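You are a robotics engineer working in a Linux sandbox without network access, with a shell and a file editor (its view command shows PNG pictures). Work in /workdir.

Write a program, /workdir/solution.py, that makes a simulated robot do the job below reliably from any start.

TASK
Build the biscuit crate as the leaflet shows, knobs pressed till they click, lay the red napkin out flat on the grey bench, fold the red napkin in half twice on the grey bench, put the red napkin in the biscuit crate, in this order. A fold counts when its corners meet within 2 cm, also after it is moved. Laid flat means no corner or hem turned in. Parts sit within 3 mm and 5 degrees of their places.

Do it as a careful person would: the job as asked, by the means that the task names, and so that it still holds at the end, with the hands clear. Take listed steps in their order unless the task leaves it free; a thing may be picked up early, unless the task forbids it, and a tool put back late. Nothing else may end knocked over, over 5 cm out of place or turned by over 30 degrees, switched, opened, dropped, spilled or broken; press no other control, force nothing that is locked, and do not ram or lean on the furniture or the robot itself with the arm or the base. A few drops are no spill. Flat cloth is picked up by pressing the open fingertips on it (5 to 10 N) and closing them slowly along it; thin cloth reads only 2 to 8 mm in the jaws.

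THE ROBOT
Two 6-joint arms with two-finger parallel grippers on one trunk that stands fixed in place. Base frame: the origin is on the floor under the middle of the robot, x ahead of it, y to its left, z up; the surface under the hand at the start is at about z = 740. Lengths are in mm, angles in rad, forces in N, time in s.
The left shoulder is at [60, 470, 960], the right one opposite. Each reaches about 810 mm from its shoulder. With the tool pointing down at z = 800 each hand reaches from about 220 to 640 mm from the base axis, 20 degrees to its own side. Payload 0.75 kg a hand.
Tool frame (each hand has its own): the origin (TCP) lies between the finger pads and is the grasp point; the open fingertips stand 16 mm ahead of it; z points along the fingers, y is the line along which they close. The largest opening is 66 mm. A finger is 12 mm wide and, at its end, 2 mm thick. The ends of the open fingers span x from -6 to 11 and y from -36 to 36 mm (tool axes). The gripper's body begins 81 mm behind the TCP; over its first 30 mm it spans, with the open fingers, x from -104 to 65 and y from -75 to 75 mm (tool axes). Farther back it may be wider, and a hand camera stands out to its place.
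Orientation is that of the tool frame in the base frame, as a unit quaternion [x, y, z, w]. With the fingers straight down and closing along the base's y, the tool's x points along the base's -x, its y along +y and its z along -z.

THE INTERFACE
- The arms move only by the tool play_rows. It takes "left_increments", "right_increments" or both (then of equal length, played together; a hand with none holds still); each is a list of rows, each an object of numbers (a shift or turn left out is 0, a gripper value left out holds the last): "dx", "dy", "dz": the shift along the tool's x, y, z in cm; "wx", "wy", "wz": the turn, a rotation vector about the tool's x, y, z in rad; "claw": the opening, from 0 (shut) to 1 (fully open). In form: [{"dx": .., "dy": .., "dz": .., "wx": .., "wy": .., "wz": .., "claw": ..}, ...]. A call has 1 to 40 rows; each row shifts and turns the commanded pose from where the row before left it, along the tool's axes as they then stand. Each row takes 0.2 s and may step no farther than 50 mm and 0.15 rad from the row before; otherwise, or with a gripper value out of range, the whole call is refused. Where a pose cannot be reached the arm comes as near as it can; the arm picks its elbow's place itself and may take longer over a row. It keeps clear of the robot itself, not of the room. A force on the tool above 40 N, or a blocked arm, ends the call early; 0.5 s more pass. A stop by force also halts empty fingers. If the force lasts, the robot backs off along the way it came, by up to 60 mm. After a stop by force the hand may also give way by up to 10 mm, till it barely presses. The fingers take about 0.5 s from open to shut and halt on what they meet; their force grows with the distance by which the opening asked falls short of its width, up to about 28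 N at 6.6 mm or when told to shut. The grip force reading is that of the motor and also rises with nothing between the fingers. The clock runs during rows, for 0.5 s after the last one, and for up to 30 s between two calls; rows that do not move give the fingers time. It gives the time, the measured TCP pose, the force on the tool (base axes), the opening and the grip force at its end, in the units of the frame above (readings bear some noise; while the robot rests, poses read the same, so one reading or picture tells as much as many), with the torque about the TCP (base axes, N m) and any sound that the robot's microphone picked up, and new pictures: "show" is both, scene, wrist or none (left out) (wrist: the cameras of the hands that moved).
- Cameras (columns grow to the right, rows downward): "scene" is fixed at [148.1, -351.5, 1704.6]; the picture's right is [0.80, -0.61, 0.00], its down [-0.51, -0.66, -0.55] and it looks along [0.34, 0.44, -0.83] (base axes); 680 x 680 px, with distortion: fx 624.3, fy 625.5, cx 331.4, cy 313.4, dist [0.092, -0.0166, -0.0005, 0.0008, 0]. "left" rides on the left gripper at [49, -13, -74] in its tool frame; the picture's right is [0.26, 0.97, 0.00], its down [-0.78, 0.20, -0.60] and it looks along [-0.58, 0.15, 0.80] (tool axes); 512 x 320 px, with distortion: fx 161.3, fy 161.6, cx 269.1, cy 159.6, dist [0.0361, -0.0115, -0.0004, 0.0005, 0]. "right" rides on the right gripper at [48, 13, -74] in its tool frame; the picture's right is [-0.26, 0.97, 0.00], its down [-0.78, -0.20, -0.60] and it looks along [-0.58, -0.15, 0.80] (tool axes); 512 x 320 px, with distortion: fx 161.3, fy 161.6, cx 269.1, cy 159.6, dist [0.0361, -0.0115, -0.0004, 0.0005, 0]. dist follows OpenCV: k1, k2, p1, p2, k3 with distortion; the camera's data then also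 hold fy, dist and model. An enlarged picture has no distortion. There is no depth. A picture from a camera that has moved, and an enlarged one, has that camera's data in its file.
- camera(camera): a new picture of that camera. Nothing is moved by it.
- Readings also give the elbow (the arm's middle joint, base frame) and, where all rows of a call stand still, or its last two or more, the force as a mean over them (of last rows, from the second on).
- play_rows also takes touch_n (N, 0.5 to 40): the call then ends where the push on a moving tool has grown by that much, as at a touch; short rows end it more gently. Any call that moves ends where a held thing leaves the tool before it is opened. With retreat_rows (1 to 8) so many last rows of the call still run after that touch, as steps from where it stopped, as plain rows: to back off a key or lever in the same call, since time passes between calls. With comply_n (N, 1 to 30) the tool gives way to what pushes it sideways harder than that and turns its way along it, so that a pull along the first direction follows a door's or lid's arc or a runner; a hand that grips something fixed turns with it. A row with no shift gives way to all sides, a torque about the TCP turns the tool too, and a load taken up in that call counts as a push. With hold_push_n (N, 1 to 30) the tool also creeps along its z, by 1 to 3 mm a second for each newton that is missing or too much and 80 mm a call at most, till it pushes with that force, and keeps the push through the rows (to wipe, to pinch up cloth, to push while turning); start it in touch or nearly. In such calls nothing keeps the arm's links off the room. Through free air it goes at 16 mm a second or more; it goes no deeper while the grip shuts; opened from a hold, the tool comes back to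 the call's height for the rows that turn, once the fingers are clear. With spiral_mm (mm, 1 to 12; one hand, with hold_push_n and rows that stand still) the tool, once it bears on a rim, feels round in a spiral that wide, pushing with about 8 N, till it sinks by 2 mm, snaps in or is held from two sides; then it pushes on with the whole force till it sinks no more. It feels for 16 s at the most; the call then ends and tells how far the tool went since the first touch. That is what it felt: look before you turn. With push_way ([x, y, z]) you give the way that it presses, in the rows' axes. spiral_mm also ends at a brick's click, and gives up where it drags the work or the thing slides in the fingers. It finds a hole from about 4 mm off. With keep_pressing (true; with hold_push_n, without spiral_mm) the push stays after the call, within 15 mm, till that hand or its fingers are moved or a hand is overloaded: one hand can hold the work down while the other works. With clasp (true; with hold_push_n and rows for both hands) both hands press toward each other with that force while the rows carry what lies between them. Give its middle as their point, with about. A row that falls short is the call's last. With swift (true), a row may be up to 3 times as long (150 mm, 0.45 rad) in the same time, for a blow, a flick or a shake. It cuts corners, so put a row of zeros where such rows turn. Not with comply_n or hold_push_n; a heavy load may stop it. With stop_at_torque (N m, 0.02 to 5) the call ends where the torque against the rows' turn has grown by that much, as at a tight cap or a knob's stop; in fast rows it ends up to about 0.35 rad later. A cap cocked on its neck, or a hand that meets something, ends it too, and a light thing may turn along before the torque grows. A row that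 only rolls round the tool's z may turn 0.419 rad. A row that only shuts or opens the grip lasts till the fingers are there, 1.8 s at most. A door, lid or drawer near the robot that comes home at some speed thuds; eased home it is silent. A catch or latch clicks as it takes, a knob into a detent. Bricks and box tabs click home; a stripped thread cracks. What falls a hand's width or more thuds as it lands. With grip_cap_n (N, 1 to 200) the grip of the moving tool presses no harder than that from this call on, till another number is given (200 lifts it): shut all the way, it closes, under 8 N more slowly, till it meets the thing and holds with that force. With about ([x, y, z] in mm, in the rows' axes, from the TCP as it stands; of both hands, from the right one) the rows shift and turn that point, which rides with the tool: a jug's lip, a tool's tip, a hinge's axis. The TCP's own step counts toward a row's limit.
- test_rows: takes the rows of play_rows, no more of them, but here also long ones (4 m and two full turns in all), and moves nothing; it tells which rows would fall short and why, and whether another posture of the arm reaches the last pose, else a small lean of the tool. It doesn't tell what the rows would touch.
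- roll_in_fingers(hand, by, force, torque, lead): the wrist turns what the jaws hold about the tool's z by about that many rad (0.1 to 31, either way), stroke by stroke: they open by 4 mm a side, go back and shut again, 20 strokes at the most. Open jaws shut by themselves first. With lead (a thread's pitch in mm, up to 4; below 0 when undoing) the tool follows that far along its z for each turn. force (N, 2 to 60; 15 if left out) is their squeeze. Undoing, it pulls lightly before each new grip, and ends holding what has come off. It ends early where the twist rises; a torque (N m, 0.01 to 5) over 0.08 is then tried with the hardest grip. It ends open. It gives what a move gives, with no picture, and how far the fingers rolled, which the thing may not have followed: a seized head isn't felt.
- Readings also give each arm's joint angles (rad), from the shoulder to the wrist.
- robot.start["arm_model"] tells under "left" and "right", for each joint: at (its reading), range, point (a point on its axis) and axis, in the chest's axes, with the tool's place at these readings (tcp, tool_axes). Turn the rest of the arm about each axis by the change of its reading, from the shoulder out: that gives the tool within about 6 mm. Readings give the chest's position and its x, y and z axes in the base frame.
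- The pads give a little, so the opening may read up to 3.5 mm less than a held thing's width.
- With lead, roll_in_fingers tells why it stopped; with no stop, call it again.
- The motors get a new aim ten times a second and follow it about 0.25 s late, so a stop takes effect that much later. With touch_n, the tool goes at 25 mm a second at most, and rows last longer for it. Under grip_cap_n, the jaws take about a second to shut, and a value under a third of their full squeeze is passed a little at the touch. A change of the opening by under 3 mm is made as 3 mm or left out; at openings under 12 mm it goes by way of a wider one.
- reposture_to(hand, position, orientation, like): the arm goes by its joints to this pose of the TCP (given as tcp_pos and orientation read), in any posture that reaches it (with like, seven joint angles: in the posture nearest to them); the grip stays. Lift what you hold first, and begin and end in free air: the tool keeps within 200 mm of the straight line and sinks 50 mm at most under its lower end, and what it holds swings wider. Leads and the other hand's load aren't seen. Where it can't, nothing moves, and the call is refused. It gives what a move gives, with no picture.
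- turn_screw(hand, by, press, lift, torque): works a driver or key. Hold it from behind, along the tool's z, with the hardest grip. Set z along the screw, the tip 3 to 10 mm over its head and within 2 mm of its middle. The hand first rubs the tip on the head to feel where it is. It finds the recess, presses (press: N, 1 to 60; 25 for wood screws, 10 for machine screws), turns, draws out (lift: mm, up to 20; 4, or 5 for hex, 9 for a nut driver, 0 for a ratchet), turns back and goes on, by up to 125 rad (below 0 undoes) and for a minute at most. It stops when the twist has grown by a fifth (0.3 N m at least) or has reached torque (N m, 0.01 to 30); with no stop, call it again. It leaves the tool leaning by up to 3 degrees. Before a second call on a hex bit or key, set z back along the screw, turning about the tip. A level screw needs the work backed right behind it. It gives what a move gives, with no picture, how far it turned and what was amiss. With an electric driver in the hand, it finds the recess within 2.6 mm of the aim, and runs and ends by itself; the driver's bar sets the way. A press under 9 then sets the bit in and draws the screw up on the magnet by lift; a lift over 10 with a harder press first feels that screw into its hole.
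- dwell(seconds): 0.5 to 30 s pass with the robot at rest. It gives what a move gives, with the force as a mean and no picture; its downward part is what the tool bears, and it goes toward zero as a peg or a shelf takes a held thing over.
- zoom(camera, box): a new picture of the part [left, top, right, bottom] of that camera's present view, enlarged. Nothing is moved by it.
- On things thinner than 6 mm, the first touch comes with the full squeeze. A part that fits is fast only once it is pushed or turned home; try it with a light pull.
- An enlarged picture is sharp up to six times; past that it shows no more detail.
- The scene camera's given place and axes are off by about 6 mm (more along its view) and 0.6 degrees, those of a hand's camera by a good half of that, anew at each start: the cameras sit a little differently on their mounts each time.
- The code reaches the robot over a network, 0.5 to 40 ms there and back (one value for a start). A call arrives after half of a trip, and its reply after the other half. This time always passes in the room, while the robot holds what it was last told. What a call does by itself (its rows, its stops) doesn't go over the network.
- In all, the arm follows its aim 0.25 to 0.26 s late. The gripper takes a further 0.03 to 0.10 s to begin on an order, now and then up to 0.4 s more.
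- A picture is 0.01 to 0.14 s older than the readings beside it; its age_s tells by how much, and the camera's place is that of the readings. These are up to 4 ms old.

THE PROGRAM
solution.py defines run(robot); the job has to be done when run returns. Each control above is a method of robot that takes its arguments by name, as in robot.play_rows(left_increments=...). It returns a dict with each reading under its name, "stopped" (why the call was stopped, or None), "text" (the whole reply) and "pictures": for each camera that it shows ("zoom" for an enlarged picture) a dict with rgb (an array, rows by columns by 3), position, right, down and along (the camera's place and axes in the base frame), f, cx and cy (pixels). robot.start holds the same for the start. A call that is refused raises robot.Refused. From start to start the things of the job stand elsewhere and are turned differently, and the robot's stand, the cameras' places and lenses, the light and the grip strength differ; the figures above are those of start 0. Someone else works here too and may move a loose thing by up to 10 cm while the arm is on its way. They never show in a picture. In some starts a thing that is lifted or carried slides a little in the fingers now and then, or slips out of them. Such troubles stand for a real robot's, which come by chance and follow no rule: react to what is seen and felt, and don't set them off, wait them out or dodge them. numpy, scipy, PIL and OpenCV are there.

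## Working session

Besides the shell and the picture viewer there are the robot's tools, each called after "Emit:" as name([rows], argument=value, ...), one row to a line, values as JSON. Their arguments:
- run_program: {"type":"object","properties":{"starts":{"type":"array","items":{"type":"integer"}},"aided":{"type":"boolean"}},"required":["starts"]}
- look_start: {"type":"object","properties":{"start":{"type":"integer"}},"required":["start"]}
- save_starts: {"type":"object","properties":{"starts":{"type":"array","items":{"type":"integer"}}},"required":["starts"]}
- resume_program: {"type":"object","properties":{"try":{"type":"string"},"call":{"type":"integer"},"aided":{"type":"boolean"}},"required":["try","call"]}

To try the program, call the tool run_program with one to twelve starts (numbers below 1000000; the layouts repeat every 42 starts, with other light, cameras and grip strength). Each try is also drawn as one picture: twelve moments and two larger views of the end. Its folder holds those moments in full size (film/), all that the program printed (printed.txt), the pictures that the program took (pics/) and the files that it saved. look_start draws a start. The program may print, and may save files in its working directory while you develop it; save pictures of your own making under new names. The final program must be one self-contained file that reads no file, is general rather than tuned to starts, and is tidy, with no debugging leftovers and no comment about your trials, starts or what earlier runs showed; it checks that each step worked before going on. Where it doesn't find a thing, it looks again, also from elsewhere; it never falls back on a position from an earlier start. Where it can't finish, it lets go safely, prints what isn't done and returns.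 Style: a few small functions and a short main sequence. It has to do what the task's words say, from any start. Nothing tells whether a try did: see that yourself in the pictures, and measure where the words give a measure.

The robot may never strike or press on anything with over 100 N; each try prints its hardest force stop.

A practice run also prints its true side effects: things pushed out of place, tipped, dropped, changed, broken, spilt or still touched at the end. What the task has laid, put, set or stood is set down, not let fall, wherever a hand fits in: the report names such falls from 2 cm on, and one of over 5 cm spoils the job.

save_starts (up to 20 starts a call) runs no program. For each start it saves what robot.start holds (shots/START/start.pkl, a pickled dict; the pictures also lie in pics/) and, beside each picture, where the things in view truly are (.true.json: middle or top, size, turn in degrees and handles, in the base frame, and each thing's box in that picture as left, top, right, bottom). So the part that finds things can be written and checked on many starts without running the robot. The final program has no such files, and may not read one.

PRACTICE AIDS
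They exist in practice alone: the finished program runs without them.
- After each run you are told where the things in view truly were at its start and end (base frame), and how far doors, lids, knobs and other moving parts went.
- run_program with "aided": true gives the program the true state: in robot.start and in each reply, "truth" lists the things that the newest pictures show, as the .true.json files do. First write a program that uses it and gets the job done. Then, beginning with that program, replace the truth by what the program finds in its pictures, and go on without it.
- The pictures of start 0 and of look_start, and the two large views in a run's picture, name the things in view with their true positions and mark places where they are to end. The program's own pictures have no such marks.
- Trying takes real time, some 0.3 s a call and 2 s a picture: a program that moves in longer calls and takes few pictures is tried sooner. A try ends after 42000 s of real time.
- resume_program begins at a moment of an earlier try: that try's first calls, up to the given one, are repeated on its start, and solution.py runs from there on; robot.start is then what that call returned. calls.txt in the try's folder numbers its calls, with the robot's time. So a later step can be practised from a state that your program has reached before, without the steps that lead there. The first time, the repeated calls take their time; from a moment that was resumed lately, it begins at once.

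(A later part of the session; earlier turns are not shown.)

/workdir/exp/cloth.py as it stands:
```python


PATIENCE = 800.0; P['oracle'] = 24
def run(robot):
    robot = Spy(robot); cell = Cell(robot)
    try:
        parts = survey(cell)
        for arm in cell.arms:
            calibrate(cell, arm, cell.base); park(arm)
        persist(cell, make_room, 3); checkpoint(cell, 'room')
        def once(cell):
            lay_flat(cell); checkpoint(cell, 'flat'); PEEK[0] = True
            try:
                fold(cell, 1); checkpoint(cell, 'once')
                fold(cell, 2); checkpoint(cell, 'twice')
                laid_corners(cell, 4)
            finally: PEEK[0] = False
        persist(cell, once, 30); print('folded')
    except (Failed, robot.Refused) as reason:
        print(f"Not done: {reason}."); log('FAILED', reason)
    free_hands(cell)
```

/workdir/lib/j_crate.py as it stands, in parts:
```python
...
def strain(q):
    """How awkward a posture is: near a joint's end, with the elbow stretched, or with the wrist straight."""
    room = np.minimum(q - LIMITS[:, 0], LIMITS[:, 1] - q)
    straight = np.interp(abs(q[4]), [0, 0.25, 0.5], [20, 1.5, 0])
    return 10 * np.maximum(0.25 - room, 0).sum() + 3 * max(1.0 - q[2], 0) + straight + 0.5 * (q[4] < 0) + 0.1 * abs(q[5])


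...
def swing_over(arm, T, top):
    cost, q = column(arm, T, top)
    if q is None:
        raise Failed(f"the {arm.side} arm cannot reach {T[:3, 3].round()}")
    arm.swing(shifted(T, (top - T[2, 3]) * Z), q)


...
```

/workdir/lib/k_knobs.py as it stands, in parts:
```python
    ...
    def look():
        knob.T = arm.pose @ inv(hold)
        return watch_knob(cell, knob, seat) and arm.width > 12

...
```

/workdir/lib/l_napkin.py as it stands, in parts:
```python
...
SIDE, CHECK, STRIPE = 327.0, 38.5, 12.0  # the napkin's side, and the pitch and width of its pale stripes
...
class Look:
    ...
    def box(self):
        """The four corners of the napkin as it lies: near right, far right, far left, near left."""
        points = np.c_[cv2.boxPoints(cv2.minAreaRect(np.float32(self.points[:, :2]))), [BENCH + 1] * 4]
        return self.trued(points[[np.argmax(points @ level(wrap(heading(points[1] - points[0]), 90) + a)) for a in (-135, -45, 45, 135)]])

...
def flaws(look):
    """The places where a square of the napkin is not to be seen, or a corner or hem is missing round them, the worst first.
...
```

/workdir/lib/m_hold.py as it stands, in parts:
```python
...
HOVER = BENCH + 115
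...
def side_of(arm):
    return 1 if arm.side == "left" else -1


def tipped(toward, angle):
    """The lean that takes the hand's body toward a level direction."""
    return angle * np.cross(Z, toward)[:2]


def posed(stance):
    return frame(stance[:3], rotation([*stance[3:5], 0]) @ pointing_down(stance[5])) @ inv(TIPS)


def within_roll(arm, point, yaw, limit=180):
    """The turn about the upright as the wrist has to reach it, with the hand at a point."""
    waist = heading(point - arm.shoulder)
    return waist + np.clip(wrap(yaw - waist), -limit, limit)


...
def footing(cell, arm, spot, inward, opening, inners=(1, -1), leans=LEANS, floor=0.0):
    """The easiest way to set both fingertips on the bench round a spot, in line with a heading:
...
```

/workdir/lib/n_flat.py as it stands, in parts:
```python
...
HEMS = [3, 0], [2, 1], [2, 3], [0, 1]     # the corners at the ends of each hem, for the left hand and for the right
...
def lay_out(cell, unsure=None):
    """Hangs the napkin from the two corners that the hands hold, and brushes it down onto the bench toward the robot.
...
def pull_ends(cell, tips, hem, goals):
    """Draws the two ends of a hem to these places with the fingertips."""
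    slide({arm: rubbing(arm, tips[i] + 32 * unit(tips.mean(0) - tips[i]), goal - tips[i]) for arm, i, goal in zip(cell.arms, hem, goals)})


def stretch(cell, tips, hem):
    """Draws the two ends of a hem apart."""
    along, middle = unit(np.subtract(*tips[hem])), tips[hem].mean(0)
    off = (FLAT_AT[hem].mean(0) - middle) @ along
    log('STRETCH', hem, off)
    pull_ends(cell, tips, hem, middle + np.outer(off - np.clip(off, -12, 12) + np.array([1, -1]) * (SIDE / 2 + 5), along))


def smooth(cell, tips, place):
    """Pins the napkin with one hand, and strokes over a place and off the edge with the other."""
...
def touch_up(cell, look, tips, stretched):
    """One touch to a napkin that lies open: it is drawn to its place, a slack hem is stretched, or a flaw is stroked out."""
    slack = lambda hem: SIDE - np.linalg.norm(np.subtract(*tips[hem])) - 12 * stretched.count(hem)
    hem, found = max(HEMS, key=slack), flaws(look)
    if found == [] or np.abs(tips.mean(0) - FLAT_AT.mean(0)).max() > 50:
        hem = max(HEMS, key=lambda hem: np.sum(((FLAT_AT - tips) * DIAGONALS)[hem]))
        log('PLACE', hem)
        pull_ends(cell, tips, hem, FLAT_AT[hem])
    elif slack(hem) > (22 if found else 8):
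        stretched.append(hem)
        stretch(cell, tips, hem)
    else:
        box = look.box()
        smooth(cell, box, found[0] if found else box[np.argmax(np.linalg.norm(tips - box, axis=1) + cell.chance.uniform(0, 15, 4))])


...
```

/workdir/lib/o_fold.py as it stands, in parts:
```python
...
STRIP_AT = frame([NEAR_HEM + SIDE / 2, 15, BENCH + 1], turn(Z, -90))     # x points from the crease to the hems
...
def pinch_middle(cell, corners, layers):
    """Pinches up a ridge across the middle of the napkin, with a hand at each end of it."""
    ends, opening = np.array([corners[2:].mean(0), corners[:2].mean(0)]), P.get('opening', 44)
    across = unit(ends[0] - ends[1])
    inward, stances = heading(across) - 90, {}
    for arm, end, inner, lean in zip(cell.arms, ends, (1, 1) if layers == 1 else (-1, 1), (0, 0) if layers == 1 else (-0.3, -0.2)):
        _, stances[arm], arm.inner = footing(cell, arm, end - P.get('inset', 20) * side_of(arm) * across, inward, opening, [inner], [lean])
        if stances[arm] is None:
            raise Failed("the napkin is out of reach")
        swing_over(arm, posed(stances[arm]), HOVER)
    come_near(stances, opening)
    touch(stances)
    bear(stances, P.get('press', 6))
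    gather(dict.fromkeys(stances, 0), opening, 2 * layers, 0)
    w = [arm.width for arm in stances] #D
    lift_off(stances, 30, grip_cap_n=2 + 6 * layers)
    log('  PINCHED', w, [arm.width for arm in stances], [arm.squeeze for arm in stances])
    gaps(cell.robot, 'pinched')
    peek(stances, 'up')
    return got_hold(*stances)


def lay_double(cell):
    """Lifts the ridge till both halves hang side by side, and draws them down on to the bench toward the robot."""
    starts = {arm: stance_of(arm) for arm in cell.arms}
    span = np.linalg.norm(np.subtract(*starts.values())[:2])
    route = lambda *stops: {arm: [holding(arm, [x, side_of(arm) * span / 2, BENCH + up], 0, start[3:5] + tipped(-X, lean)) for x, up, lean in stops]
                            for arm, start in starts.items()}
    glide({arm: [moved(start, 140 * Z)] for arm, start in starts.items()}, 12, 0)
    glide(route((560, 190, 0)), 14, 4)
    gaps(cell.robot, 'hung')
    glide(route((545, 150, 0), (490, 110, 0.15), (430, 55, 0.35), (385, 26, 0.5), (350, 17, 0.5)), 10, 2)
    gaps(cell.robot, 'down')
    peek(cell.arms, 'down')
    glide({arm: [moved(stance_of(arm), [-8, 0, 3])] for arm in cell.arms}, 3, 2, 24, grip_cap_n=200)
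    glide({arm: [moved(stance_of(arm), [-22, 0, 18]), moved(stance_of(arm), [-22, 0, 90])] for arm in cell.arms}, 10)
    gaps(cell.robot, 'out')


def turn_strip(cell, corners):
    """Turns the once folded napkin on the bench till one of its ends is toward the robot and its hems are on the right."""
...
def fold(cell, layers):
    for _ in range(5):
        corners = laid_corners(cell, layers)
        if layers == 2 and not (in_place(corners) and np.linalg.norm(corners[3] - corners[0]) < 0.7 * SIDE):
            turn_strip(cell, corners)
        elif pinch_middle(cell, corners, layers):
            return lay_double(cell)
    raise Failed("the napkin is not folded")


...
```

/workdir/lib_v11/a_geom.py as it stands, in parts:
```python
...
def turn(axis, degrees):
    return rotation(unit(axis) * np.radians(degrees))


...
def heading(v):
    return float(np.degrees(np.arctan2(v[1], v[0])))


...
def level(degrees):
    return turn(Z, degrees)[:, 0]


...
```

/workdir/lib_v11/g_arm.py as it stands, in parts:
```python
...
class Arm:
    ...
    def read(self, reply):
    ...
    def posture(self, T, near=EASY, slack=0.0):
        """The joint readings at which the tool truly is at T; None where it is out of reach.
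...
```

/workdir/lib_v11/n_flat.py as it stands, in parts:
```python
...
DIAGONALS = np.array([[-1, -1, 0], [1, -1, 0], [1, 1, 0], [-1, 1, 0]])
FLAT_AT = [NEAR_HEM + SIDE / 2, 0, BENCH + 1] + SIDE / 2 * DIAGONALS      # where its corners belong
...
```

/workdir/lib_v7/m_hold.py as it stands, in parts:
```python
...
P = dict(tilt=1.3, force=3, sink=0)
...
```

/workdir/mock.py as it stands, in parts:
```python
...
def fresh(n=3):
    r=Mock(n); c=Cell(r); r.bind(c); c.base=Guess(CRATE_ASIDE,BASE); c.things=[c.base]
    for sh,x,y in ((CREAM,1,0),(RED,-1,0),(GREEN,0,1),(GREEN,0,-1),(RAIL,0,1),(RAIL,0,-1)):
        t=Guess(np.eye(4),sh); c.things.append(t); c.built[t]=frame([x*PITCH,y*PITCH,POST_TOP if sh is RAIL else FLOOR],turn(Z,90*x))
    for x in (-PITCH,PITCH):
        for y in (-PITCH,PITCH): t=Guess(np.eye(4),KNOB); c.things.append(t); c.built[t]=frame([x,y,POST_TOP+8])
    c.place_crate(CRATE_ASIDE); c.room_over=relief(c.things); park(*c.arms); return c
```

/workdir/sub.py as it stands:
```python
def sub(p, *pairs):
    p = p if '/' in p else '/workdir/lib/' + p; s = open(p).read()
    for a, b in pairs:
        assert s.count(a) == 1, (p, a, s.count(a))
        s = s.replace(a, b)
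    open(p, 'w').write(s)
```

```bash
cd /workdir && cat lib/dev.py mock.py lk.py exp/w3.py mk.sh lg.sh; cat lib/a_geom.py
```

```text
import time, pickle, os
np.set_printoptions(precision=1, suppress=True, linewidth=200)
LOG = open('log.txt', 'w')
CLOCK = [0.0, 0]; SEEN = {}
def log(*a):
    print('%4.0f #%d' % tuple(CLOCK), *['%.2f' % x if isinstance(x, float) else x for x in a], file=LOG); LOG.flush()
class Spy:
    def __init__(s, robot): s.r = robot; s.start = robot.start; s.Refused = robot.Refused
    def __getattr__(s, n):
        f = getattr(s.r, n)
        def g(**k):
            CLOCK[1] += 1
            r = f(**k)
            if 'clock' in r: CLOCK[0] = r['clock']
            if P.get('jaws') and 'left_width' in r: log('      jaws', n, {a: b for a, b in k.items() if 'incr' not in a and n == 'play_rows'}, [np.round([row['claw'] * 66 for row in v if 'claw' in row][-2:], 1).tolist() for a, v in k.items() if 'incr' in a], r['left_width'], r['left_grasp_force'], '|', r['right_width'], r['right_grasp_force'])
            for name in {t['name'] for t in r.get('truth', [])}:
                for c in [np.array(t['centre']) for t in r['truth'] if t['name'] == name and 'centre' in t and 'napkin' not in name]:
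                    old = SEEN.setdefault(name, [])
                    if all(np.linalg.norm(c - o) > 12 for o in old):
                        old.append(c)
                        if c[2] < 800 and CLOCK[1] > 8: log('   TRUTH', name, c)
            if r.get('stopped'): log('   STOP', n, r['stopped'][:150])
            for l in r.get('text', '').split('\n'):
                if 'out of reach' in l: log('   SHORT', l[:200])
            for l in r.get('text', '').split('\n'):
                if 'sound' in l or 'hear' in l: log('   SOUND', l[:150])
            return r
        return g
def rep(a, tag=''):
    g = gap(a.goal, a.pose)
    log(tag, a.side[0], 'p', a.pose[:3, 3], 'err', g[:3], np.degrees(g[3:]), 'F', a.force, 'w', a.width)
def truths(robot, cam='scene'):
    return robot.camera(camera=cam).get('truth', [])
def truth(robot, name, cam='scene'):
    return [t for t in truths(robot, cam) if t['name'] == name]
def true_frame(t,z=740,dyaw=90):
    return frame([*t['centre'][:2],z],turn(Z,t['yaw']+dyaw))
def deg(g): return np.r_[g[:3], np.degrees(g[3:])]
def draw(name, views, things, others=()):
    ims=[]
    for pic, eye in views:
        im = pic.rgb.copy()
        for t in things:
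            pts,px,n,free=visible_edges(t,list(things)+[o for o in others if o not in things],pic,eye.T,False)
            for p,f in zip(px,free):
                x,y=p.astype(int); im[y:y+2,x:x+2]=(0,255,255) if f else (0,0,255)
        k=400/im.shape[0]
        ims.append(cv2.resize(im,None,fx=k,fy=k,interpolation=cv2.INTER_AREA if k<1 else cv2.INTER_CUBIC))
    cv2.imwrite('v%04d_%s.jpg' % (CLOCK[1], name), np.hstack(ims)[..., ::-1])
def checkpoint(cell, name):
    import copy
    r = cell.robot
    for o in (cell, cell.scene, *cell.arms, *[a.camera for a in cell.arms]): o.robot = None
    shapes = {id(globals()[n]): n for n in ('BASE', 'RAIL', 'RED', 'CREAM', 'GREEN', 'KNOB', 'RACK')}
    state = dict(call=CLOCK[1], scene_eye=cell.scene_eye, things=[(t.T, shapes[id(t.shape)], cell.built.get(t)) for t in cell.things],
                 arms=[{k: v for k, v in a.__dict__.items() if k not in ('camera', 'robot', 'holding')} for a in cell.arms], start=r.start)
    for o in (cell, cell.scene, *cell.arms, *[a.camera for a in cell.arms]): o.robot = r
    pickle.dump(state, open('%s%d.pkl' % (name, CLOCK[1]), 'wb')); log('CHECKPOINT', name)
def restore(robot, path, call=None):
    state = pickle.load(open(path, 'rb')); now = robot.start
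    robot.start = state['start']; CLOCK[1] = call or state['call']
    cell = Cell(robot); cell.scene_eye = state['scene_eye']
    for a, d in zip(cell.arms, state['arms']): a.__dict__.update(d)
    if call:
        now = robot.dwell(seconds=0.5)
        for a in cell.arms:
            a.read(now); a.goal, a.q, a.aim, a.at, a.trim = a.pose, a.joints, a.told(a.joints), a.joints, np.zeros(6)
    for T, n, place in state['things']:
        t = Guess(T, globals()[n]); cell.things.append(t)
        if place is not None: cell.built[t] = place
        if n == 'BASE': cell.base = t
        if n == 'RACK': cell.rack = t
    return cell
def draw_look(look, middle, half, name='look', marks=()):
    h = half * 1.15; n = 330 if half > 120 else 200
    xs = middle[0] + np.linspace(h, -h, n); ys = middle[1] + np.linspace(h, -h, n)
    P = np.stack(np.broadcast_arrays(xs[:, None], ys[None, :], 741.), -1)
    im = cv2.remap(look.picture.rgb, (look.picture.project(P, look.eye) - 0.5).astype(np.float32), None, cv2.INTER_LINEAR)
    px = lambda p: (int((middle[1] + h - p[1]) * (n - 1) / (2 * h)), int((middle[0] + h - p[0]) * (n - 1) / (2 * h)))
    for T in marks:
        if np.ndim(T) == 1: cv2.circle(im, px(T), 3, (0, 0, 255), 1)
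        else:
            for d in (X, Y): cv2.line(im, px(T[:3, 3]), px(apply(T, 30 * d)), (0, 0, 255), 1)
    cv2.imwrite(('v%04d_%s.jpg' if half > 120 or PEEK[0] else 'h%04d_%s.jpg') % (CLOCK[1], name), im[..., ::-1])
    p = look.picture
    if not marks: pickle.dump(dict(rgb=p.rgb, f=p.f, centre=p.centre, eye=look.eye, white=p.white, middle=middle, half=half), open('v%04d_%s.pkl' % (CLOCK[1], name), 'wb'))
def snap(arm, at, tag, half=55):
    pic = arm.camera.shoot(arm.camera.box_round(np.asarray(at) + block([-half, half], [-half, half], [0, 25]), arm.eye(arm.joints), 0))
    cv2.imwrite('p%04d_%s.jpg' % (CLOCK[1], tag), pic.rgb[..., ::-1])
ORACLE = [None]
def gaps(robot, tag, layers=0, cam='scene'):
    t = nap(robot, tag, cam); ORACLE[0] = None
    if t:
        C = np.array(t['own_corners'])
        g = [round(float(np.linalg.norm(C[i] - C[j]))) for i, j in ((0, 1), (0, 2), (0, 3), (1, 2), (1, 3), (2, 3))]
        log('      gaps', tag, g)
        if layers > 1 and P.get('oracle'): ORACLE[0] = (sorted(g)[1] if layers == 2 else max(g)) <= P['oracle']
def nap(robot, tag='', cam='scene'):
    if 'truth' not in robot.start: return
    r = robot.camera(camera=cam)
    if tag in ('hang2', 'end') or tag[:1] == '!': cv2.imwrite('v%04d_s_%s.jpg' % (CLOCK[1], tag), np.asarray(r['pictures'][cam]['rgb'])[..., ::-1])
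    for t in r.get('truth', []):
        if 'napkin' in t['name']:
            log('   NAP', tag, np.array(t['own_corners']).astype(int).tolist(), t['lies_open'], t['top_z']); return t
PEEK = [False]; P = {}
def peek(arms, tag, half=40):
    if PEEK[0]:
        for a in arms: snap(a, stance_of(a)[:3] - 8 * Z, tag + a.side[0], half); rep(a, '    ' + tag)
def next_params():
    import json
    todo = json.load(open('/workdir/tmp/params.json')); json.dump(todo[1:], open('/workdir/tmp/params.json', 'w'))
    P.update(todo[0]); log('PARAMS', todo[0])
def zoomed(cell, at, tag, half=200):
    pic = cell.scene.shoot(cell.scene.box_round(np.asarray(at) + block([-half, half], [-half, half], [0]), cell.scene_eye, 0))
    cv2.imwrite('p%04d_%s.jpg' % (CLOCK[1], tag), pic.rgb[..., ::-1])
exec(open('lk.py').read())
P={}; ORACLE=[None]; CLOCK=[0,0]
for _n in ('draw','draw_look','rep','nap','gaps','peek','snap','checkpoint'): globals()[_n]=lambda *a,**k:None
deg=lambda g: np.r_[g[:3], np.degrees(g[3:])]
class Mock:
    class Refused(Exception): pass
    def __init__(s, n=3):
        s.start=pickle.load(open(f'shots/{n}/start.pkl','rb')); s.t=0.0; s.w={'left':66.,'right':66.}
    def bind(s, cell): s.cell=cell; s.T={a.side:a.aim.copy() for a in cell.arms}
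    def reply(s):
        r=dict(stopped=None,text='',clock=s.t)
        for a in s.cell.arms:
            T=s.T[a.side]; q=angles(shifted(T,-a.shoulder),a.q)+lags(a.q).mean(0); T=a.told(q)
            r.update({a.side+'_tcp_pos':T[:3,3],a.side+'_orientation':Rotation.from_matrix(T[:3,:3]).as_quat(),a.side+'_joint angles':np.insert(q*a.signs,2,0),a.side+'_width':s.w[a.side],a.side+'_grasp_force':1.5,a.side+'_wrist_force':[0,0,0]})
        return r
    def play_rows(s,**k):
        for side in s.T:
            for row in k.get(side+'_increments',[]):
                s.T[side]=s.T[side]@frame(10*np.array([row['dx'],row['dy'],row['dz']]),rotation([row['wx'],row['wy'],row['wz']]))
                assert 0<=row.get('claw',0)<=1
                s.w[side]=row.get('claw',s.w[side]/66)*66 or 5
        s.t+=0.5+0.2*max(len(v) for a,v in k.items() if 'incr' in a); return s.reply()
    def reposture_to(s,hand,position,orientation,like): s.T[hand]=frame(position,Rotation.from_quat(orientation).as_matrix()); s.t+=2; return s.reply()
    def dwell(s,seconds): s.t+=seconds; return s.reply()
def fresh(n=3):
    r=Mock(n); c=Cell(r); r.bind(c); c.base=Guess(CRATE_ASIDE,BASE); c.things=[c.base]
    for sh,x,y in ((CREAM,1,0),(RED,-1,0),(GREEN,0,1),(GREEN,0,-1),(RAIL,0,1),(RAIL,0,-1)):
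        t=Guess(np.eye(4),sh); c.things.append(t); c.built[t]=frame([x*PITCH,y*PITCH,POST_TOP if sh is RAIL else FLOOR],turn(Z,90*x))
    for x in (-PITCH,PITCH):
        for y in (-PITCH,PITCH): t=Guess(np.eye(4),KNOB); c.things.append(t); c.built[t]=frame([x,y,POST_TOP+8])
    c.place_crate(CRATE_ASIDE); c.room_over=relief(c.things); park(*c.arms); return c
exec(open('fake.py').read())
def load_look(f, floor=0):
    d = pickle.load(open(f,'rb')); e = d['eye']
    pic = Picture(dict(rgb=d['rgb'], f=d['f'], cx=d['centre'][0], cy=d['centre'][1], right=e[:3,0], down=e[:3,1], along=e[:3,2], position=e[:3,3]), d['white'])
    return Look([], pic, e, floor), d
def top(look, middle, h, n=600, marks=(), floor=0):
    xs = middle[0] + np.linspace(h, -h, n); ys = middle[1] + np.linspace(h, -h, n)
    Pp = np.stack(np.broadcast_arrays(xs[:, None], ys[None, :], 741.+floor), -1)
    im = cv2.remap(look.picture.rgb, (look.picture.project(Pp, look.eye) - 0.5).astype(np.float32), None, cv2.INTER_LINEAR)
    px = lambda p: (int((middle[1] + h - p[1]) * (n - 1) / (2 * h)), int((middle[0] + h - p[0]) * (n - 1) / (2 * h)))
    for pts, col in marks:
        for p in pts: cv2.circle(im, px(p), 3, col, -1 if len(pts) < 70 else 1)
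    return im[..., ::-1].copy()


def run(robot):
    robot = Spy(robot); next_params()
    cell = restore(robot, '/workdir/runs/' + P['from'], P.get('call')); L, R = cell.arms
    cell.room_over = relief(cell.things)
    try:
        exec(open('/workdir/exp/' + P['do']).read(), {**globals(), **locals()})
    except Failed as e:
        log('FAILED', e); print('FAILED', e)
#!/bin/bash
# usage: mk.sh exp-file
cd /workdir; cat lib/[a-z]_*.py lib/dev.py "$@" > solution.py; python3 -c "import ast;ast.parse(open('solution.py').read())"
#!/bin/bash
# lg.sh dir 'exclude regex'
grep -vE "cal |plan|edges|errors|CHECKP${2:+|$2}" $1/log.txt | sed 's/play_rows stopped in//; s/; the commanded.*//; s/(the readings are from after the stop)//; s/np.float64//g; s/np.int64//g; s/array//g; s/\(\.[0-9]\)[0-9]\{4,\}/\1/g' | cut -c1-160
import contextlib
import itertools

import cv2
import numpy as np
from scipy import ndimage
from scipy.linalg import block_diag
from scipy.optimize import least_squares
from scipy.spatial import ConvexHull
from scipy.spatial.transform import Rotation

BENCH = 740.0          # height of the bench top
TIP = 16.0             # the fingertips stand this far ahead of the TCP
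OPENING = 66.0
X, Y, Z = np.eye(3)


class Failed(Exception):
    """A step did not work."""


# ---------------------------------------------------------------- geometry

def unit(v):
    v = np.asarray(v, float)
    return v / (np.linalg.norm(v, axis=-1, keepdims=True) + 1e-12)


def rotation(vector):
    return cv2.Rodrigues(np.asarray(vector, float))[0]


def turn(axis, degrees):
    return rotation(unit(axis) * np.radians(degrees))


def frame(p=(0, 0, 0), R=None):
    T = np.eye(4)
    T[:3, 3] = p
    if R is not None:
        T[:3, :3] = R
    return T


def inv(T):
    return frame(-T[:3, :3].T @ T[:3, 3], T[:3, :3].T)


def apply(T, points):
    return np.asarray(points, float) @ T[:3, :3].T + T[:3, 3]


def shifted(T, by):
    return frame(T[:3, 3] + by, T[:3, :3])


def nudged(T, step):
    """T shifted by step[:3] and turned about its own origin by step[3:], both in base axes."""
    return frame(T[:3, 3] + step[:3], rotation(step[3:]) @ T[:3, :3])


def gap(A, B):
    """The step with which nudged() takes A to B."""
    return np.r_[B[:3, 3] - A[:3, 3], Rotation.from_matrix(B[:3, :3] @ A[:3, :3].T).as_rotvec()]


def heading(v):
    return float(np.degrees(np.arctan2(v[1], v[0])))


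def wrap(degrees, period=360.0):
    return (degrees + period / 2) % period - period / 2


def level(degrees):
    return turn(Z, degrees)[:, 0]


def pointing_down(yaw=0.0, lean=0.0, toward=0.0):
    """Tool axes with the fingers down, turned by yaw, then leaning so that they point toward a heading."""
    return turn(np.cross(level(toward), Z), lean) @ turn(Z, yaw) @ np.diag([-1.0, 1.0, -1.0])
```

```bash
cd /workdir && cat fake.py; grep -n "lies_flat\|hem_offers\|fold_over" -r lib/*.py exp/cloth.py exp/full.py; ls runs | tail -30; cat exp/full.py
```

```text
exec(open('load.py').read())
class FakeRobot:
    start = pickle.load(open('shots/3/start.pkl','rb'))
cell = Cell(FakeRobot); L, R = cell.arms
cell.room_over = relief([])
093_start11
093_start13
093_start17
093_start2
093_start20
093_start27
093_start31
093_start35
093_start40
093_start5
093_start9
094_start0
095_start0
095_start1
095_start2
095_start3
095_start4
095_start5
096_start1
096_start11
096_start13
096_start17
096_start20
096_start3
096_start35
096_start4
096_start40
096_start6
096_start7
096_start9


PATIENCE = 2000.0; P['oracle'] = 24; PEEK[0] = False
_build, _peek = build_crate, peek
def build_crate(cell):
    try: _build(cell)
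    except (Failed, cell.robot.Refused) as e:
        log('BUILD FAILED', e); print('BUILD FAILED', e); free_hands(cell)
_fold = fold
def fold(cell, layers):
    PEEK[0] = True
    try: _fold(cell, layers)
    finally: PEEK[0] = False
```

```bash
cd /workdir && cat > t27.py <<'EOF'
exec(open('mock.py').read())
import glob, traceback
def tryit(name, f):
    c=fresh()
    t=c.robot.t
    try: r=f(c); print('OK', name, round(c.robot.t-t), r if not isinstance(r,np.ndarray) else '')
    except Exception as e: print('FAIL', name, repr(e)); traceback.print_exc(limit=-3) if not isinstance(e,Failed) else None
rng=np.random.default_rng(1)
def tips_(dx=0,dy=0,a=0):
    m=FLAT_AT.mean(0); return (FLAT_AT-m)@turn(Z,a).T*[0.95,0.95,1]+m+[dx,dy,0]
for h in HEMS:
    for d in ((0,0,0),(35,35,10),(-20,-35,-10),(60,0,0)):
        tryit(('stretch',h,d), lambda c: stretch(c, tips_(*d), h))
        tryit(('pull',h,d), lambda c: pull_ends(c, tips_(*d), h, FLAT_AT[h]))
for i in range(4):
    for k in (1,0.6):
        t=tips_(); tryit(('smooth',i,k), lambda c: smooth(c,t,t.mean(0)+k*(t[i]-t.mean(0))))
        tryit(('smooth mid',i,k), lambda c: smooth(c,t,t.mean(0)+k*((t[i]+t[(i+1)%4])/2-t.mean(0))))
def f1(c,d):
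    t=tips_(*d); m=t.mean(0); t=(t-m)/[0.95,0.95,1]+m
    pinch_middle(c,t,1); lay_double(c)
for d in ((0,0,0),(39,39,13),(39,-39,-13),(-39,39,-13),(-39,-39,13),(39,39,-13),(39,-39,13)):
    tryit(('fold1',d), lambda c: f1(c,d))
def f2(c,d):
    m=STRIP_AT[:3,3]+[d[0],d[1],0]; t=m+(DIAGONALS*[SIDE/2,SIDE/4,0])@turn(Z,d[2]).T
    pinch_middle(c,t,2); lay_double(c)
for d in ((0,0,0),(39,24,13),(39,-54,-13),(-39,24,-13),(-39,-54,13),(39,24,-13),(39,-54,13)):
    tryit(('fold2',d), lambda c: f2(c,d))
for x in (410,430,450):
    tryit(('turn',x), lambda c: turn_strip(c, [x,0,741]+DIAGONALS*[SIDE/4,SIDE/2,0]))
def lo(c):
    t=tips_()
    hems={c.left:(t[3]+[29,0,0],-90), c.right:(t[0]+[29,0,0],90)}
    for a,h in hems.items():
        cost,st,a.inner=footing(c,a,h[0],h[1],46); swing_over(a,posed(st),HOVER)
    lay_out(c)
tryit('layout',lo)
EOF
python3 t27.py 2>&1 | grep -v "^  \|^$" | cut -c1-200
```

```text
STRETCH [3, 0] 0.00
OK ('stretch', [3, 0], (0, 0, 0)) 15 None
OK ('pull', [3, 0], (0, 0, 0)) 15 None
STRETCH [3, 0] 0.00
OK ('stretch', [3, 0], (35, 35, 10)) 15 None
OK ('pull', [3, 0], (35, 35, 10)) 17 None
STRETCH [3, 0] 9.55
OK ('stretch', [3, 0], (-20, -35, -10)) 15 None
OK ('pull', [3, 0], (-20, -35, -10)) 16 None
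STRETCH [3, 0] 0.00
OK ('stretch', [3, 0], (60, 0, 0)) 15 None
OK ('pull', [3, 0], (60, 0, 0)) 17 None
STRETCH [2, 1] 0.00
OK ('stretch', [2, 1], (0, 0, 0)) 15 None
OK ('pull', [2, 1], (0, 0, 0)) 15 None
STRETCH [2, 1] -56.78
OK ('stretch', [2, 1], (35, 35, 10)) 17 None
OK ('pull', [2, 1], (35, 35, 10)) 17 None
STRETCH [2, 1] 66.33
OK ('stretch', [2, 1], (-20, -35, -10)) 17 None
OK ('pull', [2, 1], (-20, -35, -10)) 17 None
STRETCH [2, 1] 0.00
OK ('stretch', [2, 1], (60, 0, 0)) 15 None
OK ('pull', [2, 1], (60, 0, 0)) 16 None
STRETCH [2, 3] 0.00
OK ('stretch', [2, 3], (0, 0, 0)) 15 None
OK ('pull', [2, 3], (0, 0, 0)) 15 None
STRETCH [2, 3] -12.15
OK ('stretch', [2, 3], (35, 35, 10)) 15 None
OK ('pull', [2, 3], (35, 35, 10)) 16 None
STRETCH [2, 3] -14.77
OK ('stretch', [2, 3], (-20, -35, -10)) 15 None
OK ('pull', [2, 3], (-20, -35, -10)) 17 None
STRETCH [2, 3] -60.00
OK ('stretch', [2, 3], (60, 0, 0)) 17 None
OK ('pull', [2, 3], (60, 0, 0)) 17 None
STRETCH [0, 1] 0.00
OK ('stretch', [0, 1], (0, 0, 0)) 15 None
OK ('pull', [0, 1], (0, 0, 0)) 15 None
STRETCH [0, 1] 68.94
OK ('stretch', [0, 1], (35, 35, 10)) 17 None
OK ('pull', [0, 1], (35, 35, 10)) 17 None
STRETCH [0, 1] -42.01
OK ('stretch', [0, 1], (-20, -35, -10)) 16 None
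OK ('pull', [0, 1], (-20, -35, -10)) 17 None
STRETCH [0, 1] 60.00
OK ('stretch', [0, 1], (60, 0, 0)) 17 None
OK ('pull', [0, 1], (60, 0, 0)) 17 None
SMOOTH [ 303.18 -155.32  741.  ] [-0.71 -0.71  0.  ] 80.00
OK ('smooth', 0, 1) 19 None
SMOOTH [ 458.5  -155.32  741.  ] [ 0. -1.  0.] 80.00
OK ('smooth mid', 0, 1) 19 None
SMOOTH [365.31 -93.19 741.  ] [-0.71 -0.71  0.  ] 130.00
OK ('smooth', 0, 0.6) 20 None
SMOOTH [458.5  -93.19 741.  ] [ 0. -1.  0.] 130.00
OK ('smooth mid', 0, 0.6) 20 None
SMOOTH [ 613.83 -155.32  741.  ] [ 0.71 -0.71  0.  ] 80.00
OK ('smooth', 1, 1) 19 None
SMOOTH [613.83   0.   741.  ] [1. 0. 0.] 80.00
FAIL ('smooth mid', 1, 1) Failed('the left arm cannot reach [626.   4. 742.]')
SMOOTH [551.7  -93.19 741.  ] [ 0.71 -0.71  0.  ] 130.00
OK ('smooth', 1, 0.6) 20 None
SMOOTH [551.7   0.  741. ] [1. 0. 0.] 130.00
FAIL ('smooth mid', 1, 0.6) Failed('the left arm cannot reach [627.   3. 746.]')
SMOOTH [613.83 155.32 741.  ] [0.71 0.71 0.  ] 80.00
OK ('smooth', 2, 1) 19 None
SMOOTH [458.5  155.32 741.  ] [0. 1. 0.] 80.00
OK ('smooth mid', 2, 1) 19 None
SMOOTH [551.7   93.19 741.  ] [0.71 0.71 0.  ] 130.00
OK ('smooth', 2, 0.6) 20 None
SMOOTH [458.5   93.19 741.  ] [0. 1. 0.] 130.00
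OK ('smooth mid', 2, 0.6) 20 None
SMOOTH [303.18 155.32 741.  ] [-0.71  0.71  0.  ] 80.00
OK ('smooth', 3, 1) 19 None
SMOOTH [303.18   0.   741.  ] [-1.  0.  0.] 80.00
OK ('smooth mid', 3, 1) 19 None
SMOOTH [365.31  93.19 741.  ] [-0.71  0.71  0.  ] 130.00
OK ('smooth', 3, 0.6) 20 None
SMOOTH [365.31   0.   741.  ] [-1.  0.  0.] 130.00
OK ('smooth mid', 3, 0.6) 21 None
FAIL ('fold1', (0, 0, 0)) Failed('the right arm cannot reach [ 340. -150.  768.]')
FAIL ('fold1', (39, 39, 13)) Failed('the napkin is out of reach')
FAIL ('fold1', (39, -39, -13)) Failed('the napkin is out of reach')
FAIL ('fold1', (-39, 39, -13)) Failed('the right arm cannot reach [ 340. -150.  768.]')
FAIL ('fold1', (-39, -39, 13)) Failed('the right arm cannot reach [ 340. -150.  768.]')
FAIL ('fold1', (39, 39, -13)) Failed('the right arm cannot reach [ 340. -150.  768.]')
FAIL ('fold1', (39, -39, 13)) Failed('the right arm cannot reach [ 340. -150.  768.]')
FAIL ('fold2', (0, 0, 0)) Failed('the napkin is out of reach')
FAIL ('fold2', (39, 24, 13)) Failed('the napkin is out of reach')
FAIL ('fold2', (39, -54, -13)) Failed('the napkin is out of reach')
FAIL ('fold2', (-39, 24, -13)) Failed('the napkin is out of reach')
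FAIL ('fold2', (-39, -54, 13)) Failed('the left arm cannot reach [341.  72. 766.]')
FAIL ('fold2', (39, 24, -13)) Failed('the napkin is out of reach')
FAIL ('fold2', (39, -54, 13)) Failed('the napkin is out of reach')
OK ('turn', 410) 22 None
OK ('turn', 430) 22 None
OK ('turn', 450) 22 None
lay out [-90, 90]
OK layout 22 None
```

```bash
cd /workdir && grep -n "def column" -A28 lib/*.py; grep -n "def strain" -A12 lib/*.py;  grep -n "def swing_over" -A16 lib/*.py; grep -n "def relief" -A22 lib/*.py; grep -n "def hand_points" -A14 lib/*.py
```

```text
lib/j_crate.py:16:def column(arm, T, top):
lib/j_crate.py-17-    """The strain of going straight down to T from the height top, and the posture up there."""
lib/j_crate.py-18-    start = arm.posture(T)
lib/j_crate.py-19-    postures = None if start is None else arm.postures(line(T, shifted(T, (top - T[2, 3]) * Z), step=45), start)
lib/j_crate.py-20-    return (np.inf, None) if postures is None else (max(map(strain, [start] + postures)), postures[-1])
lib/j_crate.py-21-
lib/j_crate.py-22-
lib/j_crate.py-23-def swing_over(arm, T, top):
lib/j_crate.py-24-    cost, q = column(arm, T, top)
lib/j_crate.py-25-    if q is None:
lib/j_crate.py-26-        raise Failed(f"the {arm.side} arm cannot reach {T[:3, 3].round()}")
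lib/j_crate.py-27-    arm.swing(shifted(T, (top - T[2, 3]) * Z), q)
lib/j_crate.py-28-
lib/j_crate.py-29-
lib/j_crate.py-30-def grip_height(part):
lib/j_crate.py-31-    return 32.0 if part.shape is RAIL else part.shape.corners[:, 2].max() - 14
lib/j_crate.py-32-
lib/j_crate.py-33-
lib/j_crate.py-34-def wall_holds(part):
lib/j_crate.py-35-    """The ways to hold a side or a rail in its middle, leaning along it, each with a cost."""
lib/j_crate.py-36-    return [((lean / 18) ** 2, frame(grip_height(part) * Z, turn(Y, lean) @ pointing_down(flip)) @ frame(-3 * X))
lib/j_crate.py-37-            for flip in (0, 180) for lean in range(-40, 41, 5)]
lib/j_crate.py-38-
lib/j_crate.py-39-
lib/j_crate.py-40-def cheapest(arm, ways):
lib/j_crate.py-41-    """Of ways (cost, tool pose at the start, at the end, ...), the one that is easiest for the arm."""
lib/j_crate.py-42-    def effort(way):
lib/j_crate.py-43-        (a, first), (b, last) = (column(arm, T, max(CARRY, T[2, 3] + 50)) for T in way[1:3])
lib/j_crate.py-44-        return way[0] + a + b + (0.3 * np.abs(first - last).max() if np.isfinite(a + b) else 0)
lib/j_crate.py:9:def strain(q):
lib/j_crate.py-10-    """How awkward a posture is: near a joint's end, with the elbow stretched, or with the wrist straight."""
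lib/j_crate.py-11-    room = np.minimum(q - LIMITS[:, 0], LIMITS[:, 1] - q)
lib/j_crate.py-12-    straight = np.interp(abs(q[4]), [0, 0.25, 0.5], [20, 1.5, 0])
lib/j_crate.py-13-    return 10 * np.maximum(0.25 - room, 0).sum() + 3 * max(1.0 - q[2], 0) + straight + 0.5 * (q[4] < 0) + 0.1 * abs(q[5])
lib/j_crate.py-14-
lib/j_crate.py-15-
lib/j_crate.py-16-def column(arm, T, top):
lib/j_crate.py-17-    """The strain of going straight down to T from the height top, and the posture up there."""
lib/j_crate.py-18-    start = arm.posture(T)
lib/j_crate.py-19-    postures = None if start is None else arm.postures(line(T, shifted(T, (top - T[2, 3]) * Z), step=45), start)
lib/j_crate.py-20-    return (np.inf, None) if postures is None else (max(map(strain, [start] + postures)), postures[-1])
lib/j_crate.py-21-
lib/j_crate.py:23:def swing_over(arm, T, top):
lib/j_crate.py-24-    cost, q = column(arm, T, top)
lib/j_crate.py-25-    if q is None:
lib/j_crate.py-26-        raise Failed(f"the {arm.side} arm cannot reach {T[:3, 3].round()}")
lib/j_crate.py-27-    arm.swing(shifted(T, (top - T[2, 3]) * Z), q)
lib/j_crate.py-28-
lib/j_crate.py-29-
lib/j_crate.py-30-def grip_height(part):
lib/j_crate.py-31-    return 32.0 if part.shape is RAIL else part.shape.corners[:, 2].max() - 14
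lib/j_crate.py-32-
lib/j_crate.py-33-
lib/j_crate.py-34-def wall_holds(part):
lib/j_crate.py-35-    """The ways to hold a side or a rail in its middle, leaning along it, each with a cost."""
lib/j_crate.py-36-    return [((lean / 18) ** 2, frame(grip_height(part) * Z, turn(Y, lean) @ pointing_down(flip)) @ frame(-3 * X))
lib/j_crate.py-37-            for flip in (0, 180) for lean in range(-40, 41, 5)]
lib/j_crate.py-38-
lib/j_crate.py-39-
lib/k_knobs.py:19:def relief(things):
lib/k_knobs.py-20-    """A function that tells how far points stay above the bench and the things on it."""
lib/k_knobs.py-21-    heights = np.full((1800, 1200), BENCH, np.float32)
lib/k_knobs.py-22-    for points in sorted((apply(t.T, v) for t in things for v in t.shape.vertices), key=lambda p: p[:, 2].max()):
lib/k_knobs.py-23-        cv2.fillConvexPoly(heights, cv2.convexHull((points[:, :2] + [0, 900]).round().astype(np.int32)), points[:, 2].max())
lib/k_knobs.py-24-    heights = cv2.dilate(heights, np.ones((3, 3)))
lib/k_knobs.py-25-    return lambda p: (p[:, 2] - heights[(p[:, 1] + 900).astype(int), p[:, 0].astype(int).clip(0)]).min()
lib/k_knobs.py-26-
lib/k_knobs.py-27-
lib/k_knobs.py-28-def knob_at(head, tilt, toward):
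lib/k_knobs.py-29-    """The pose of a knob with its head at a point, tipped by tilt toward a heading."""
lib/k_knobs.py-30-    return frame(head, turn(Z, toward) @ turn(Y, tilt)) @ frame(-BULB)
lib/k_knobs.py-31-
lib/k_knobs.py-32-
lib/k_knobs.py-33-def tilt_of(T):
lib/k_knobs.py-34-    return np.degrees(np.arccos(np.clip(T[2, 2], -1, 1)))
lib/k_knobs.py-35-
lib/k_knobs.py-36-
lib/k_knobs.py-37-def match_knob(views, place, cell=0.7, half=48):
lib/k_knobs.py-38-    """Rough poses of a knob near a place, the likeliest first: its outline is tried in all attitudes on the red in each picture."""
lib/k_knobs.py-39-    span, patches = (np.arange(-half, half) + 0.5) * cell, []
lib/k_knobs.py-40-    for picture, eye in views:
lib/k_knobs.py-41-        sight = unit(place - eye.T[:3, 3])
lib/k_knobs.py:9:def hand_points(opening):
lib/k_knobs.py-10-    """Points all over the hand, in tool axes."""
lib/k_knobs.py-11-    points = [block(*[np.linspace(a, b, (b - a) // 9 + 2) for a, b in box]) for box in HAND_BOXES]
lib/k_knobs.py-12-    for z in np.r_[17:-10:-3, -10:-70:-8]:
lib/k_knobs.py-13-        back, front, thick = (np.interp(z, [-45, -25, 0, 17], v) for v in ([-28, -20, -9, -1.5], [30, 24, 15, 9], [27, 22, 10, 2]))
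lib/k_knobs.py-14-        ys = opening / 2 + np.linspace(0, thick, 4)
lib/k_knobs.py-15-        points.append(block(np.linspace(back, front, 6), np.r_[ys, -ys], [z]))
lib/k_knobs.py-16-    return np.vstack(points)
lib/k_knobs.py-17-
lib/k_knobs.py-18-
lib/k_knobs.py-19-def relief(things):
lib/k_knobs.py-20-    """A function that tells how far points stay above the bench and the things on it."""
lib/k_knobs.py-21-    heights = np.full((1800, 1200), BENCH, np.float32)
lib/k_knobs.py-22-    for points in sorted((apply(t.T, v) for t in things for v in t.shape.vertices), key=lambda p: p[:, 2].max()):
lib/k_knobs.py-23-        cv2.fillConvexPoly(heights, cv2.convexHull((points[:, :2] + [0, 900]).round().astype(np.int32)), points[:, 2].max())
```

```bash
cd /workdir && cat > t28.py <<'EOF'
exec(open('mock.py').read())
log=lambda *a:None
c=fresh(); L,R=c.arms
print('shoulders', L.shoulder, R.shoulder)
# which yaw/lean feasible
for arm in c.arms:
  for y in (143,75):
    print(arm.side,'y',y)
    for x in (340,380,420,460,500,560):
        row=[]
        for inner in (1,-1):
            s=''
            for lean in (-0.5,-0.3,-0.15,0,0.15,0.3,0.5):
                cost,st,_=footing(c,arm,np.array([x,side_of(arm)*y,741.]),0,44,[inner],[lean])
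                s+='%5.1f'%(cost-4*lean**2) if st is not None else '    -'
            row.append(s)
        print(x,' | '.join(row))
EOF
python3 t28.py
```

```text
shoulders [ 60.  469.9 959.9] [  60.  -470.1  959.9]
left y 143
340   0.5  0.2  0.1  0.1  0.1  0.1  0.1 |   0.5  0.3  0.2  0.2  0.3  0.3  0.5
380   0.2  0.1  0.1  0.1  0.1  0.1  0.2 |   0.2  0.2  0.2  0.2  0.2  0.3  0.3
420   0.2  0.1  0.1  0.1  0.1  0.1  1.4 |   0.2  0.2  0.2  0.2  0.2  0.2  1.2
460   0.2  0.1  0.1  0.1  0.1  0.9    - |   0.2  0.2  0.2  0.2  0.2  0.7  3.7
500   0.2  0.1  0.1  0.2  1.4  4.8    - |   0.2  0.2  0.2  0.2  1.2  3.5    -
560   0.6  1.3  2.5    -    -    -    - |   0.6  1.2  2.2    -    -    -    -
left y 75
340   0.5  0.1  0.1  0.1  0.1  0.1  2.2 |   0.6  0.2  0.2  0.3  0.3  0.3  2.1
380   0.1  0.1  0.1  0.1  0.1  1.0    - |   0.2  0.2  0.2  0.2  0.3  0.7  5.2
420   0.1  0.1  0.1  0.1  0.8  3.3    - |   0.2  0.2  0.2  0.2  0.6  2.5    -
460   0.1  0.1  0.1  1.0  4.1    -    - |   0.2  0.2  0.2  0.8  2.7    -    -
500   0.1  0.5  1.6    -    -    -    - |   0.2  0.4  1.4  4.6    -    -    -
560   2.7    -    -    -    -    -    - |   2.6    -    -    -    -    -    -
right y 143
340   0.5  0.3  0.3  0.2    -    -    - |   0.1  0.1  0.1  0.1  0.1  0.2  0.5
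380   0.3  0.3  0.2  0.2    -    -    - |   0.3  0.1  0.1  0.1  0.1  0.1  0.2
420   1.2  0.2  0.2  0.2    -    -    - |   1.4  0.1  0.1  0.1  0.1  0.1  0.2
460   3.7  0.7  0.2  0.2    -    -    - |     -  0.9  0.1  0.1  0.1  0.1  0.2
500     -  3.5  1.2  0.2    -    -    - |     -  4.8  1.5  0.2  0.1  0.1  0.2
560     -    -    -    -  2.3  1.2  0.6 |     -    -    -    -  2.5  1.3  0.6
right y 75
340   2.1  0.3  0.3  0.3  0.2  0.2  0.6 |   2.2  0.1  0.1  0.1  0.1  0.1  0.5
380   5.3  0.8  0.3  0.2  0.2  0.2  0.2 |     -  1.0  0.1  0.1  0.1  0.1  0.1
420     -  2.6  0.6  0.2  0.2  0.2  0.2 |     -  3.4  0.8  0.1  0.1  0.1  0.1
460     -    -  2.7  0.8  0.2  0.2  0.2 |     -    -  4.1  1.0  0.1  0.1  0.1
500     -    -    -  4.6  1.4  0.4  0.2 |     -    -    -    -  1.6  0.5  0.1
560     -    -    -    -    -    -  2.6 |     -    -    -    -    -    -  2.7
```

```bash
cd /workdir && cat > t28.py <<'EOF'
exec(open('mock.py').read())
log=lambda *a:None
c=fresh(); L,R=c.arms
for arm in c.arms:
  for y,out in ((143,0),(62,0.3)):
    print(arm.side,'y',y)
    for x in (300,320,340,360,380,420):
        row=[]
        for inner in (1,-1):
            s=''; arm.inner=inner
            for lean in (0,0.2,0.35,0.5,0.7,0.9):
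                p=np.array([x,side_of(arm)*y,757.])
                st=np.r_[p,tipped(side_of(arm)*Y,out)+tipped(-X,lean),within_roll(arm,p,0-90*inner,160)]
                q=arm.posture(posed(st))
                s+='%5.1f'%strain(q) if q is not None else '    -'
            row.append(s)
        print(x,' | '.join(row))
EOF
python3 t28.py
```

```text
left y 143
300   0.1  0.0  0.0    -    -    - |   0.3  2.2    -    -    -    -
320   0.1  0.0  0.0  0.0  0.1    - |   0.2  1.6    -  1.6  0.2    -
340   0.1  0.0  0.0  0.0  0.1    - |   0.2  1.0    -  2.2  0.2    -
360   0.1  0.0  0.0  0.0  0.1  0.1 |   0.2  0.4    -    -  0.2  0.2
380   0.1  0.1  0.0  0.0  0.1  0.1 |   0.2  0.3    -    -  0.2  0.2
420   0.1  0.1  0.0  0.0  0.1  0.1 |   0.2  0.3  1.6    -  0.3  0.2
left y 62
300   0.1  0.9  1.3    -    -    - |   0.2  1.5    -    -    -    -
320   0.1  0.8  1.2  1.0  0.1    - |   0.2  1.1    -  1.3  0.2    -
340   0.1  0.7  1.2  1.1  0.1    - |   0.2  1.0    -  1.4  0.2    -
360   0.1  0.5  1.2  1.2  0.2  0.1 |   0.2  0.8    -  1.5  0.3  0.2
380   0.1  0.3  1.1  1.3  0.4  0.1 |   0.2  0.6  3.3  2.2  0.5  0.2
420   0.1  0.1  0.8  1.3  0.7  0.1 |   0.2  0.2  1.2    -  0.8  0.2
right y 143
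300   0.3  2.2    -    -    -    - |   0.1  0.0  0.0    -    -    -
320   0.2  1.6    -  1.6  0.2    - |   0.1  0.0  0.0  0.0  0.1    -
340   0.2  1.0    -  2.2  0.2    - |   0.1  0.0  0.0  0.0  0.1    -
360   0.2  0.4    -    -  0.2  0.2 |   0.1  0.0  0.0  0.0  0.1  0.1
380   0.2  0.3    -    -  0.2  0.2 |   0.1  0.1  0.0  0.0  0.1  0.1
420   0.2  0.3  1.6    -  0.3  0.2 |   0.1  0.1  0.0  0.0  0.1  0.1
right y 62
300   0.2  1.5    -    -    -    - |   0.1  0.9  1.3    -    -    -
320   0.2  1.1    -  1.3  0.2    - |   0.1  0.8  1.2  1.0  0.1    -
340   0.2  1.0    -  1.4  0.2    - |   0.1  0.7  1.2  1.1  0.1    -
360   0.2  0.8    -  1.5  0.3  0.2 |   0.1  0.5  1.2  1.2  0.2  0.1
380   0.2  0.6  3.3  2.2  0.5  0.2 |   0.1  0.3  1.1  1.3  0.4  0.1
420   0.2  0.2  1.2    -  0.8  0.2 |   0.1  0.1  0.8  1.3  0.7  0.1
```

```bash
cd /workdir && python3 - <<'EOF'
from sub import sub
sub('o_fold.py',
("""    for arm, end, inner, lean in zip(cell.arms, ends, (1, 1) if layers == 1 else (-1, 1), (0, 0) if layers == 1 else (-0.3, -0.2)):
        _, stances[arm], arm.inner = footing(cell, arm, end - P.get('inset', 20) * side_of(arm) * across, inward, opening, [inner], [lean])
""",
"""    for arm, end in zip(cell.arms, ends):
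        inner, leans = side_of(arm) * (3 - 2 * layers), -side_of(arm) * np.arange(0.2 * layers - 0.1, 0.65, 0.1)
        _, stances[arm], arm.inner = footing(cell, arm, end - P.get('inset', 20) * side_of(arm) * across, inward, opening, [inner], leans)
"""),
("def lay_double(cell):", "def lay_double(cell, lean):"),
("""start[3:5] + tipped(-X, lean)) for x, up, lean in stops]""", """start[3:5] + tipped(-X, k * lean)) for x, up, k in stops]"""),
("(490, 110, 0.15), (430, 55, 0.35), (385, 26, 0.5), (350, 17, 0.5)", "(490, 110, 0.3), (430, 55, 0.7), (385, 26, 1), (350, 17, 1)"),
("return lay_double(cell)", "return lay_double(cell, P.get('lean', 0.5 if layers == 1 else 0.12))"),
)
sub('n_flat.py',
("""    hem, found = max(HEMS, key=slack), flaws(look)
""", """    hem, found, box = max(HEMS, key=slack), flaws(look), look.box()
    place = found[0] if found else box[np.argmax(np.linalg.norm(tips - box, axis=1) + cell.chance.uniform(0, 15, 4))]
"""),
("""    elif slack(hem) > (22 if found else 8):""", """    elif slack(hem) > (22 if found else 8) or abs(heading(place - box.mean(0))) < 32:"""),
("""        box = look.box()
        smooth(cell, box, found[0] if found else box[np.argmax(np.linalg.norm(tips - box, axis=1) + cell.chance.uniform(0, 15, 4))])
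""", """        smooth(cell, box, place)
"""))
EOF
sed -i 's/lay_double(c)/lay_double(c,0.5)/; ' t27.py && sed -i 's/pinch_middle(c,t,2); lay_double(c,0.5)/pinch_middle(c,t,2); lay_double(c,0.12)/' t27.py && cat >> t27.py <<'EOF'
for a in (33,-33,40):
    t=tips_(); tryit(('smooth a',a), lambda c: smooth(c,t,t.mean(0)+170*level(a)))
EOF
python3 t27.py 2>&1 | grep  "FAIL\|fold\|smooth a" | cut -c1-200
```

```text
FAIL ('smooth mid', 1, 1) Failed('the left arm cannot reach [626.   4. 742.]')
FAIL ('smooth mid', 1, 0.6) Failed('the left arm cannot reach [627.   3. 746.]')
OK ('fold1', (0, 0, 0)) 33 None
FAIL ('fold1', (39, 39, 13)) Failed('the right arm cannot reach [ 341. -148.  770.]')
FAIL ('fold1', (39, -39, -13)) Failed('the left arm cannot reach [341. 148. 770.]')
OK ('fold1', (-39, 39, -13)) 34 None
OK ('fold1', (-39, -39, 13)) 34 None
OK ('fold1', (39, 39, -13)) 33 None
OK ('fold1', (39, -39, 13)) 33 None
OK ('fold2', (0, 0, 0)) 33 None
OK ('fold2', (39, 24, 13)) 33 None
OK ('fold2', (39, -54, -13)) 33 None
OK ('fold2', (-39, 24, -13)) 33 None
OK ('fold2', (-39, -54, 13)) 33 None
FAIL ('fold2', (39, 24, -13)) Failed('the right arm cannot reach [344. -75. 764.]')
FAIL ('fold2', (39, -54, 13)) Failed('the left arm cannot reach [344.  75. 764.]')
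OK ('smooth a', 33) 19 None
OK ('smooth a', -33) 19 None
OK ('smooth a', 40) 20 None
```

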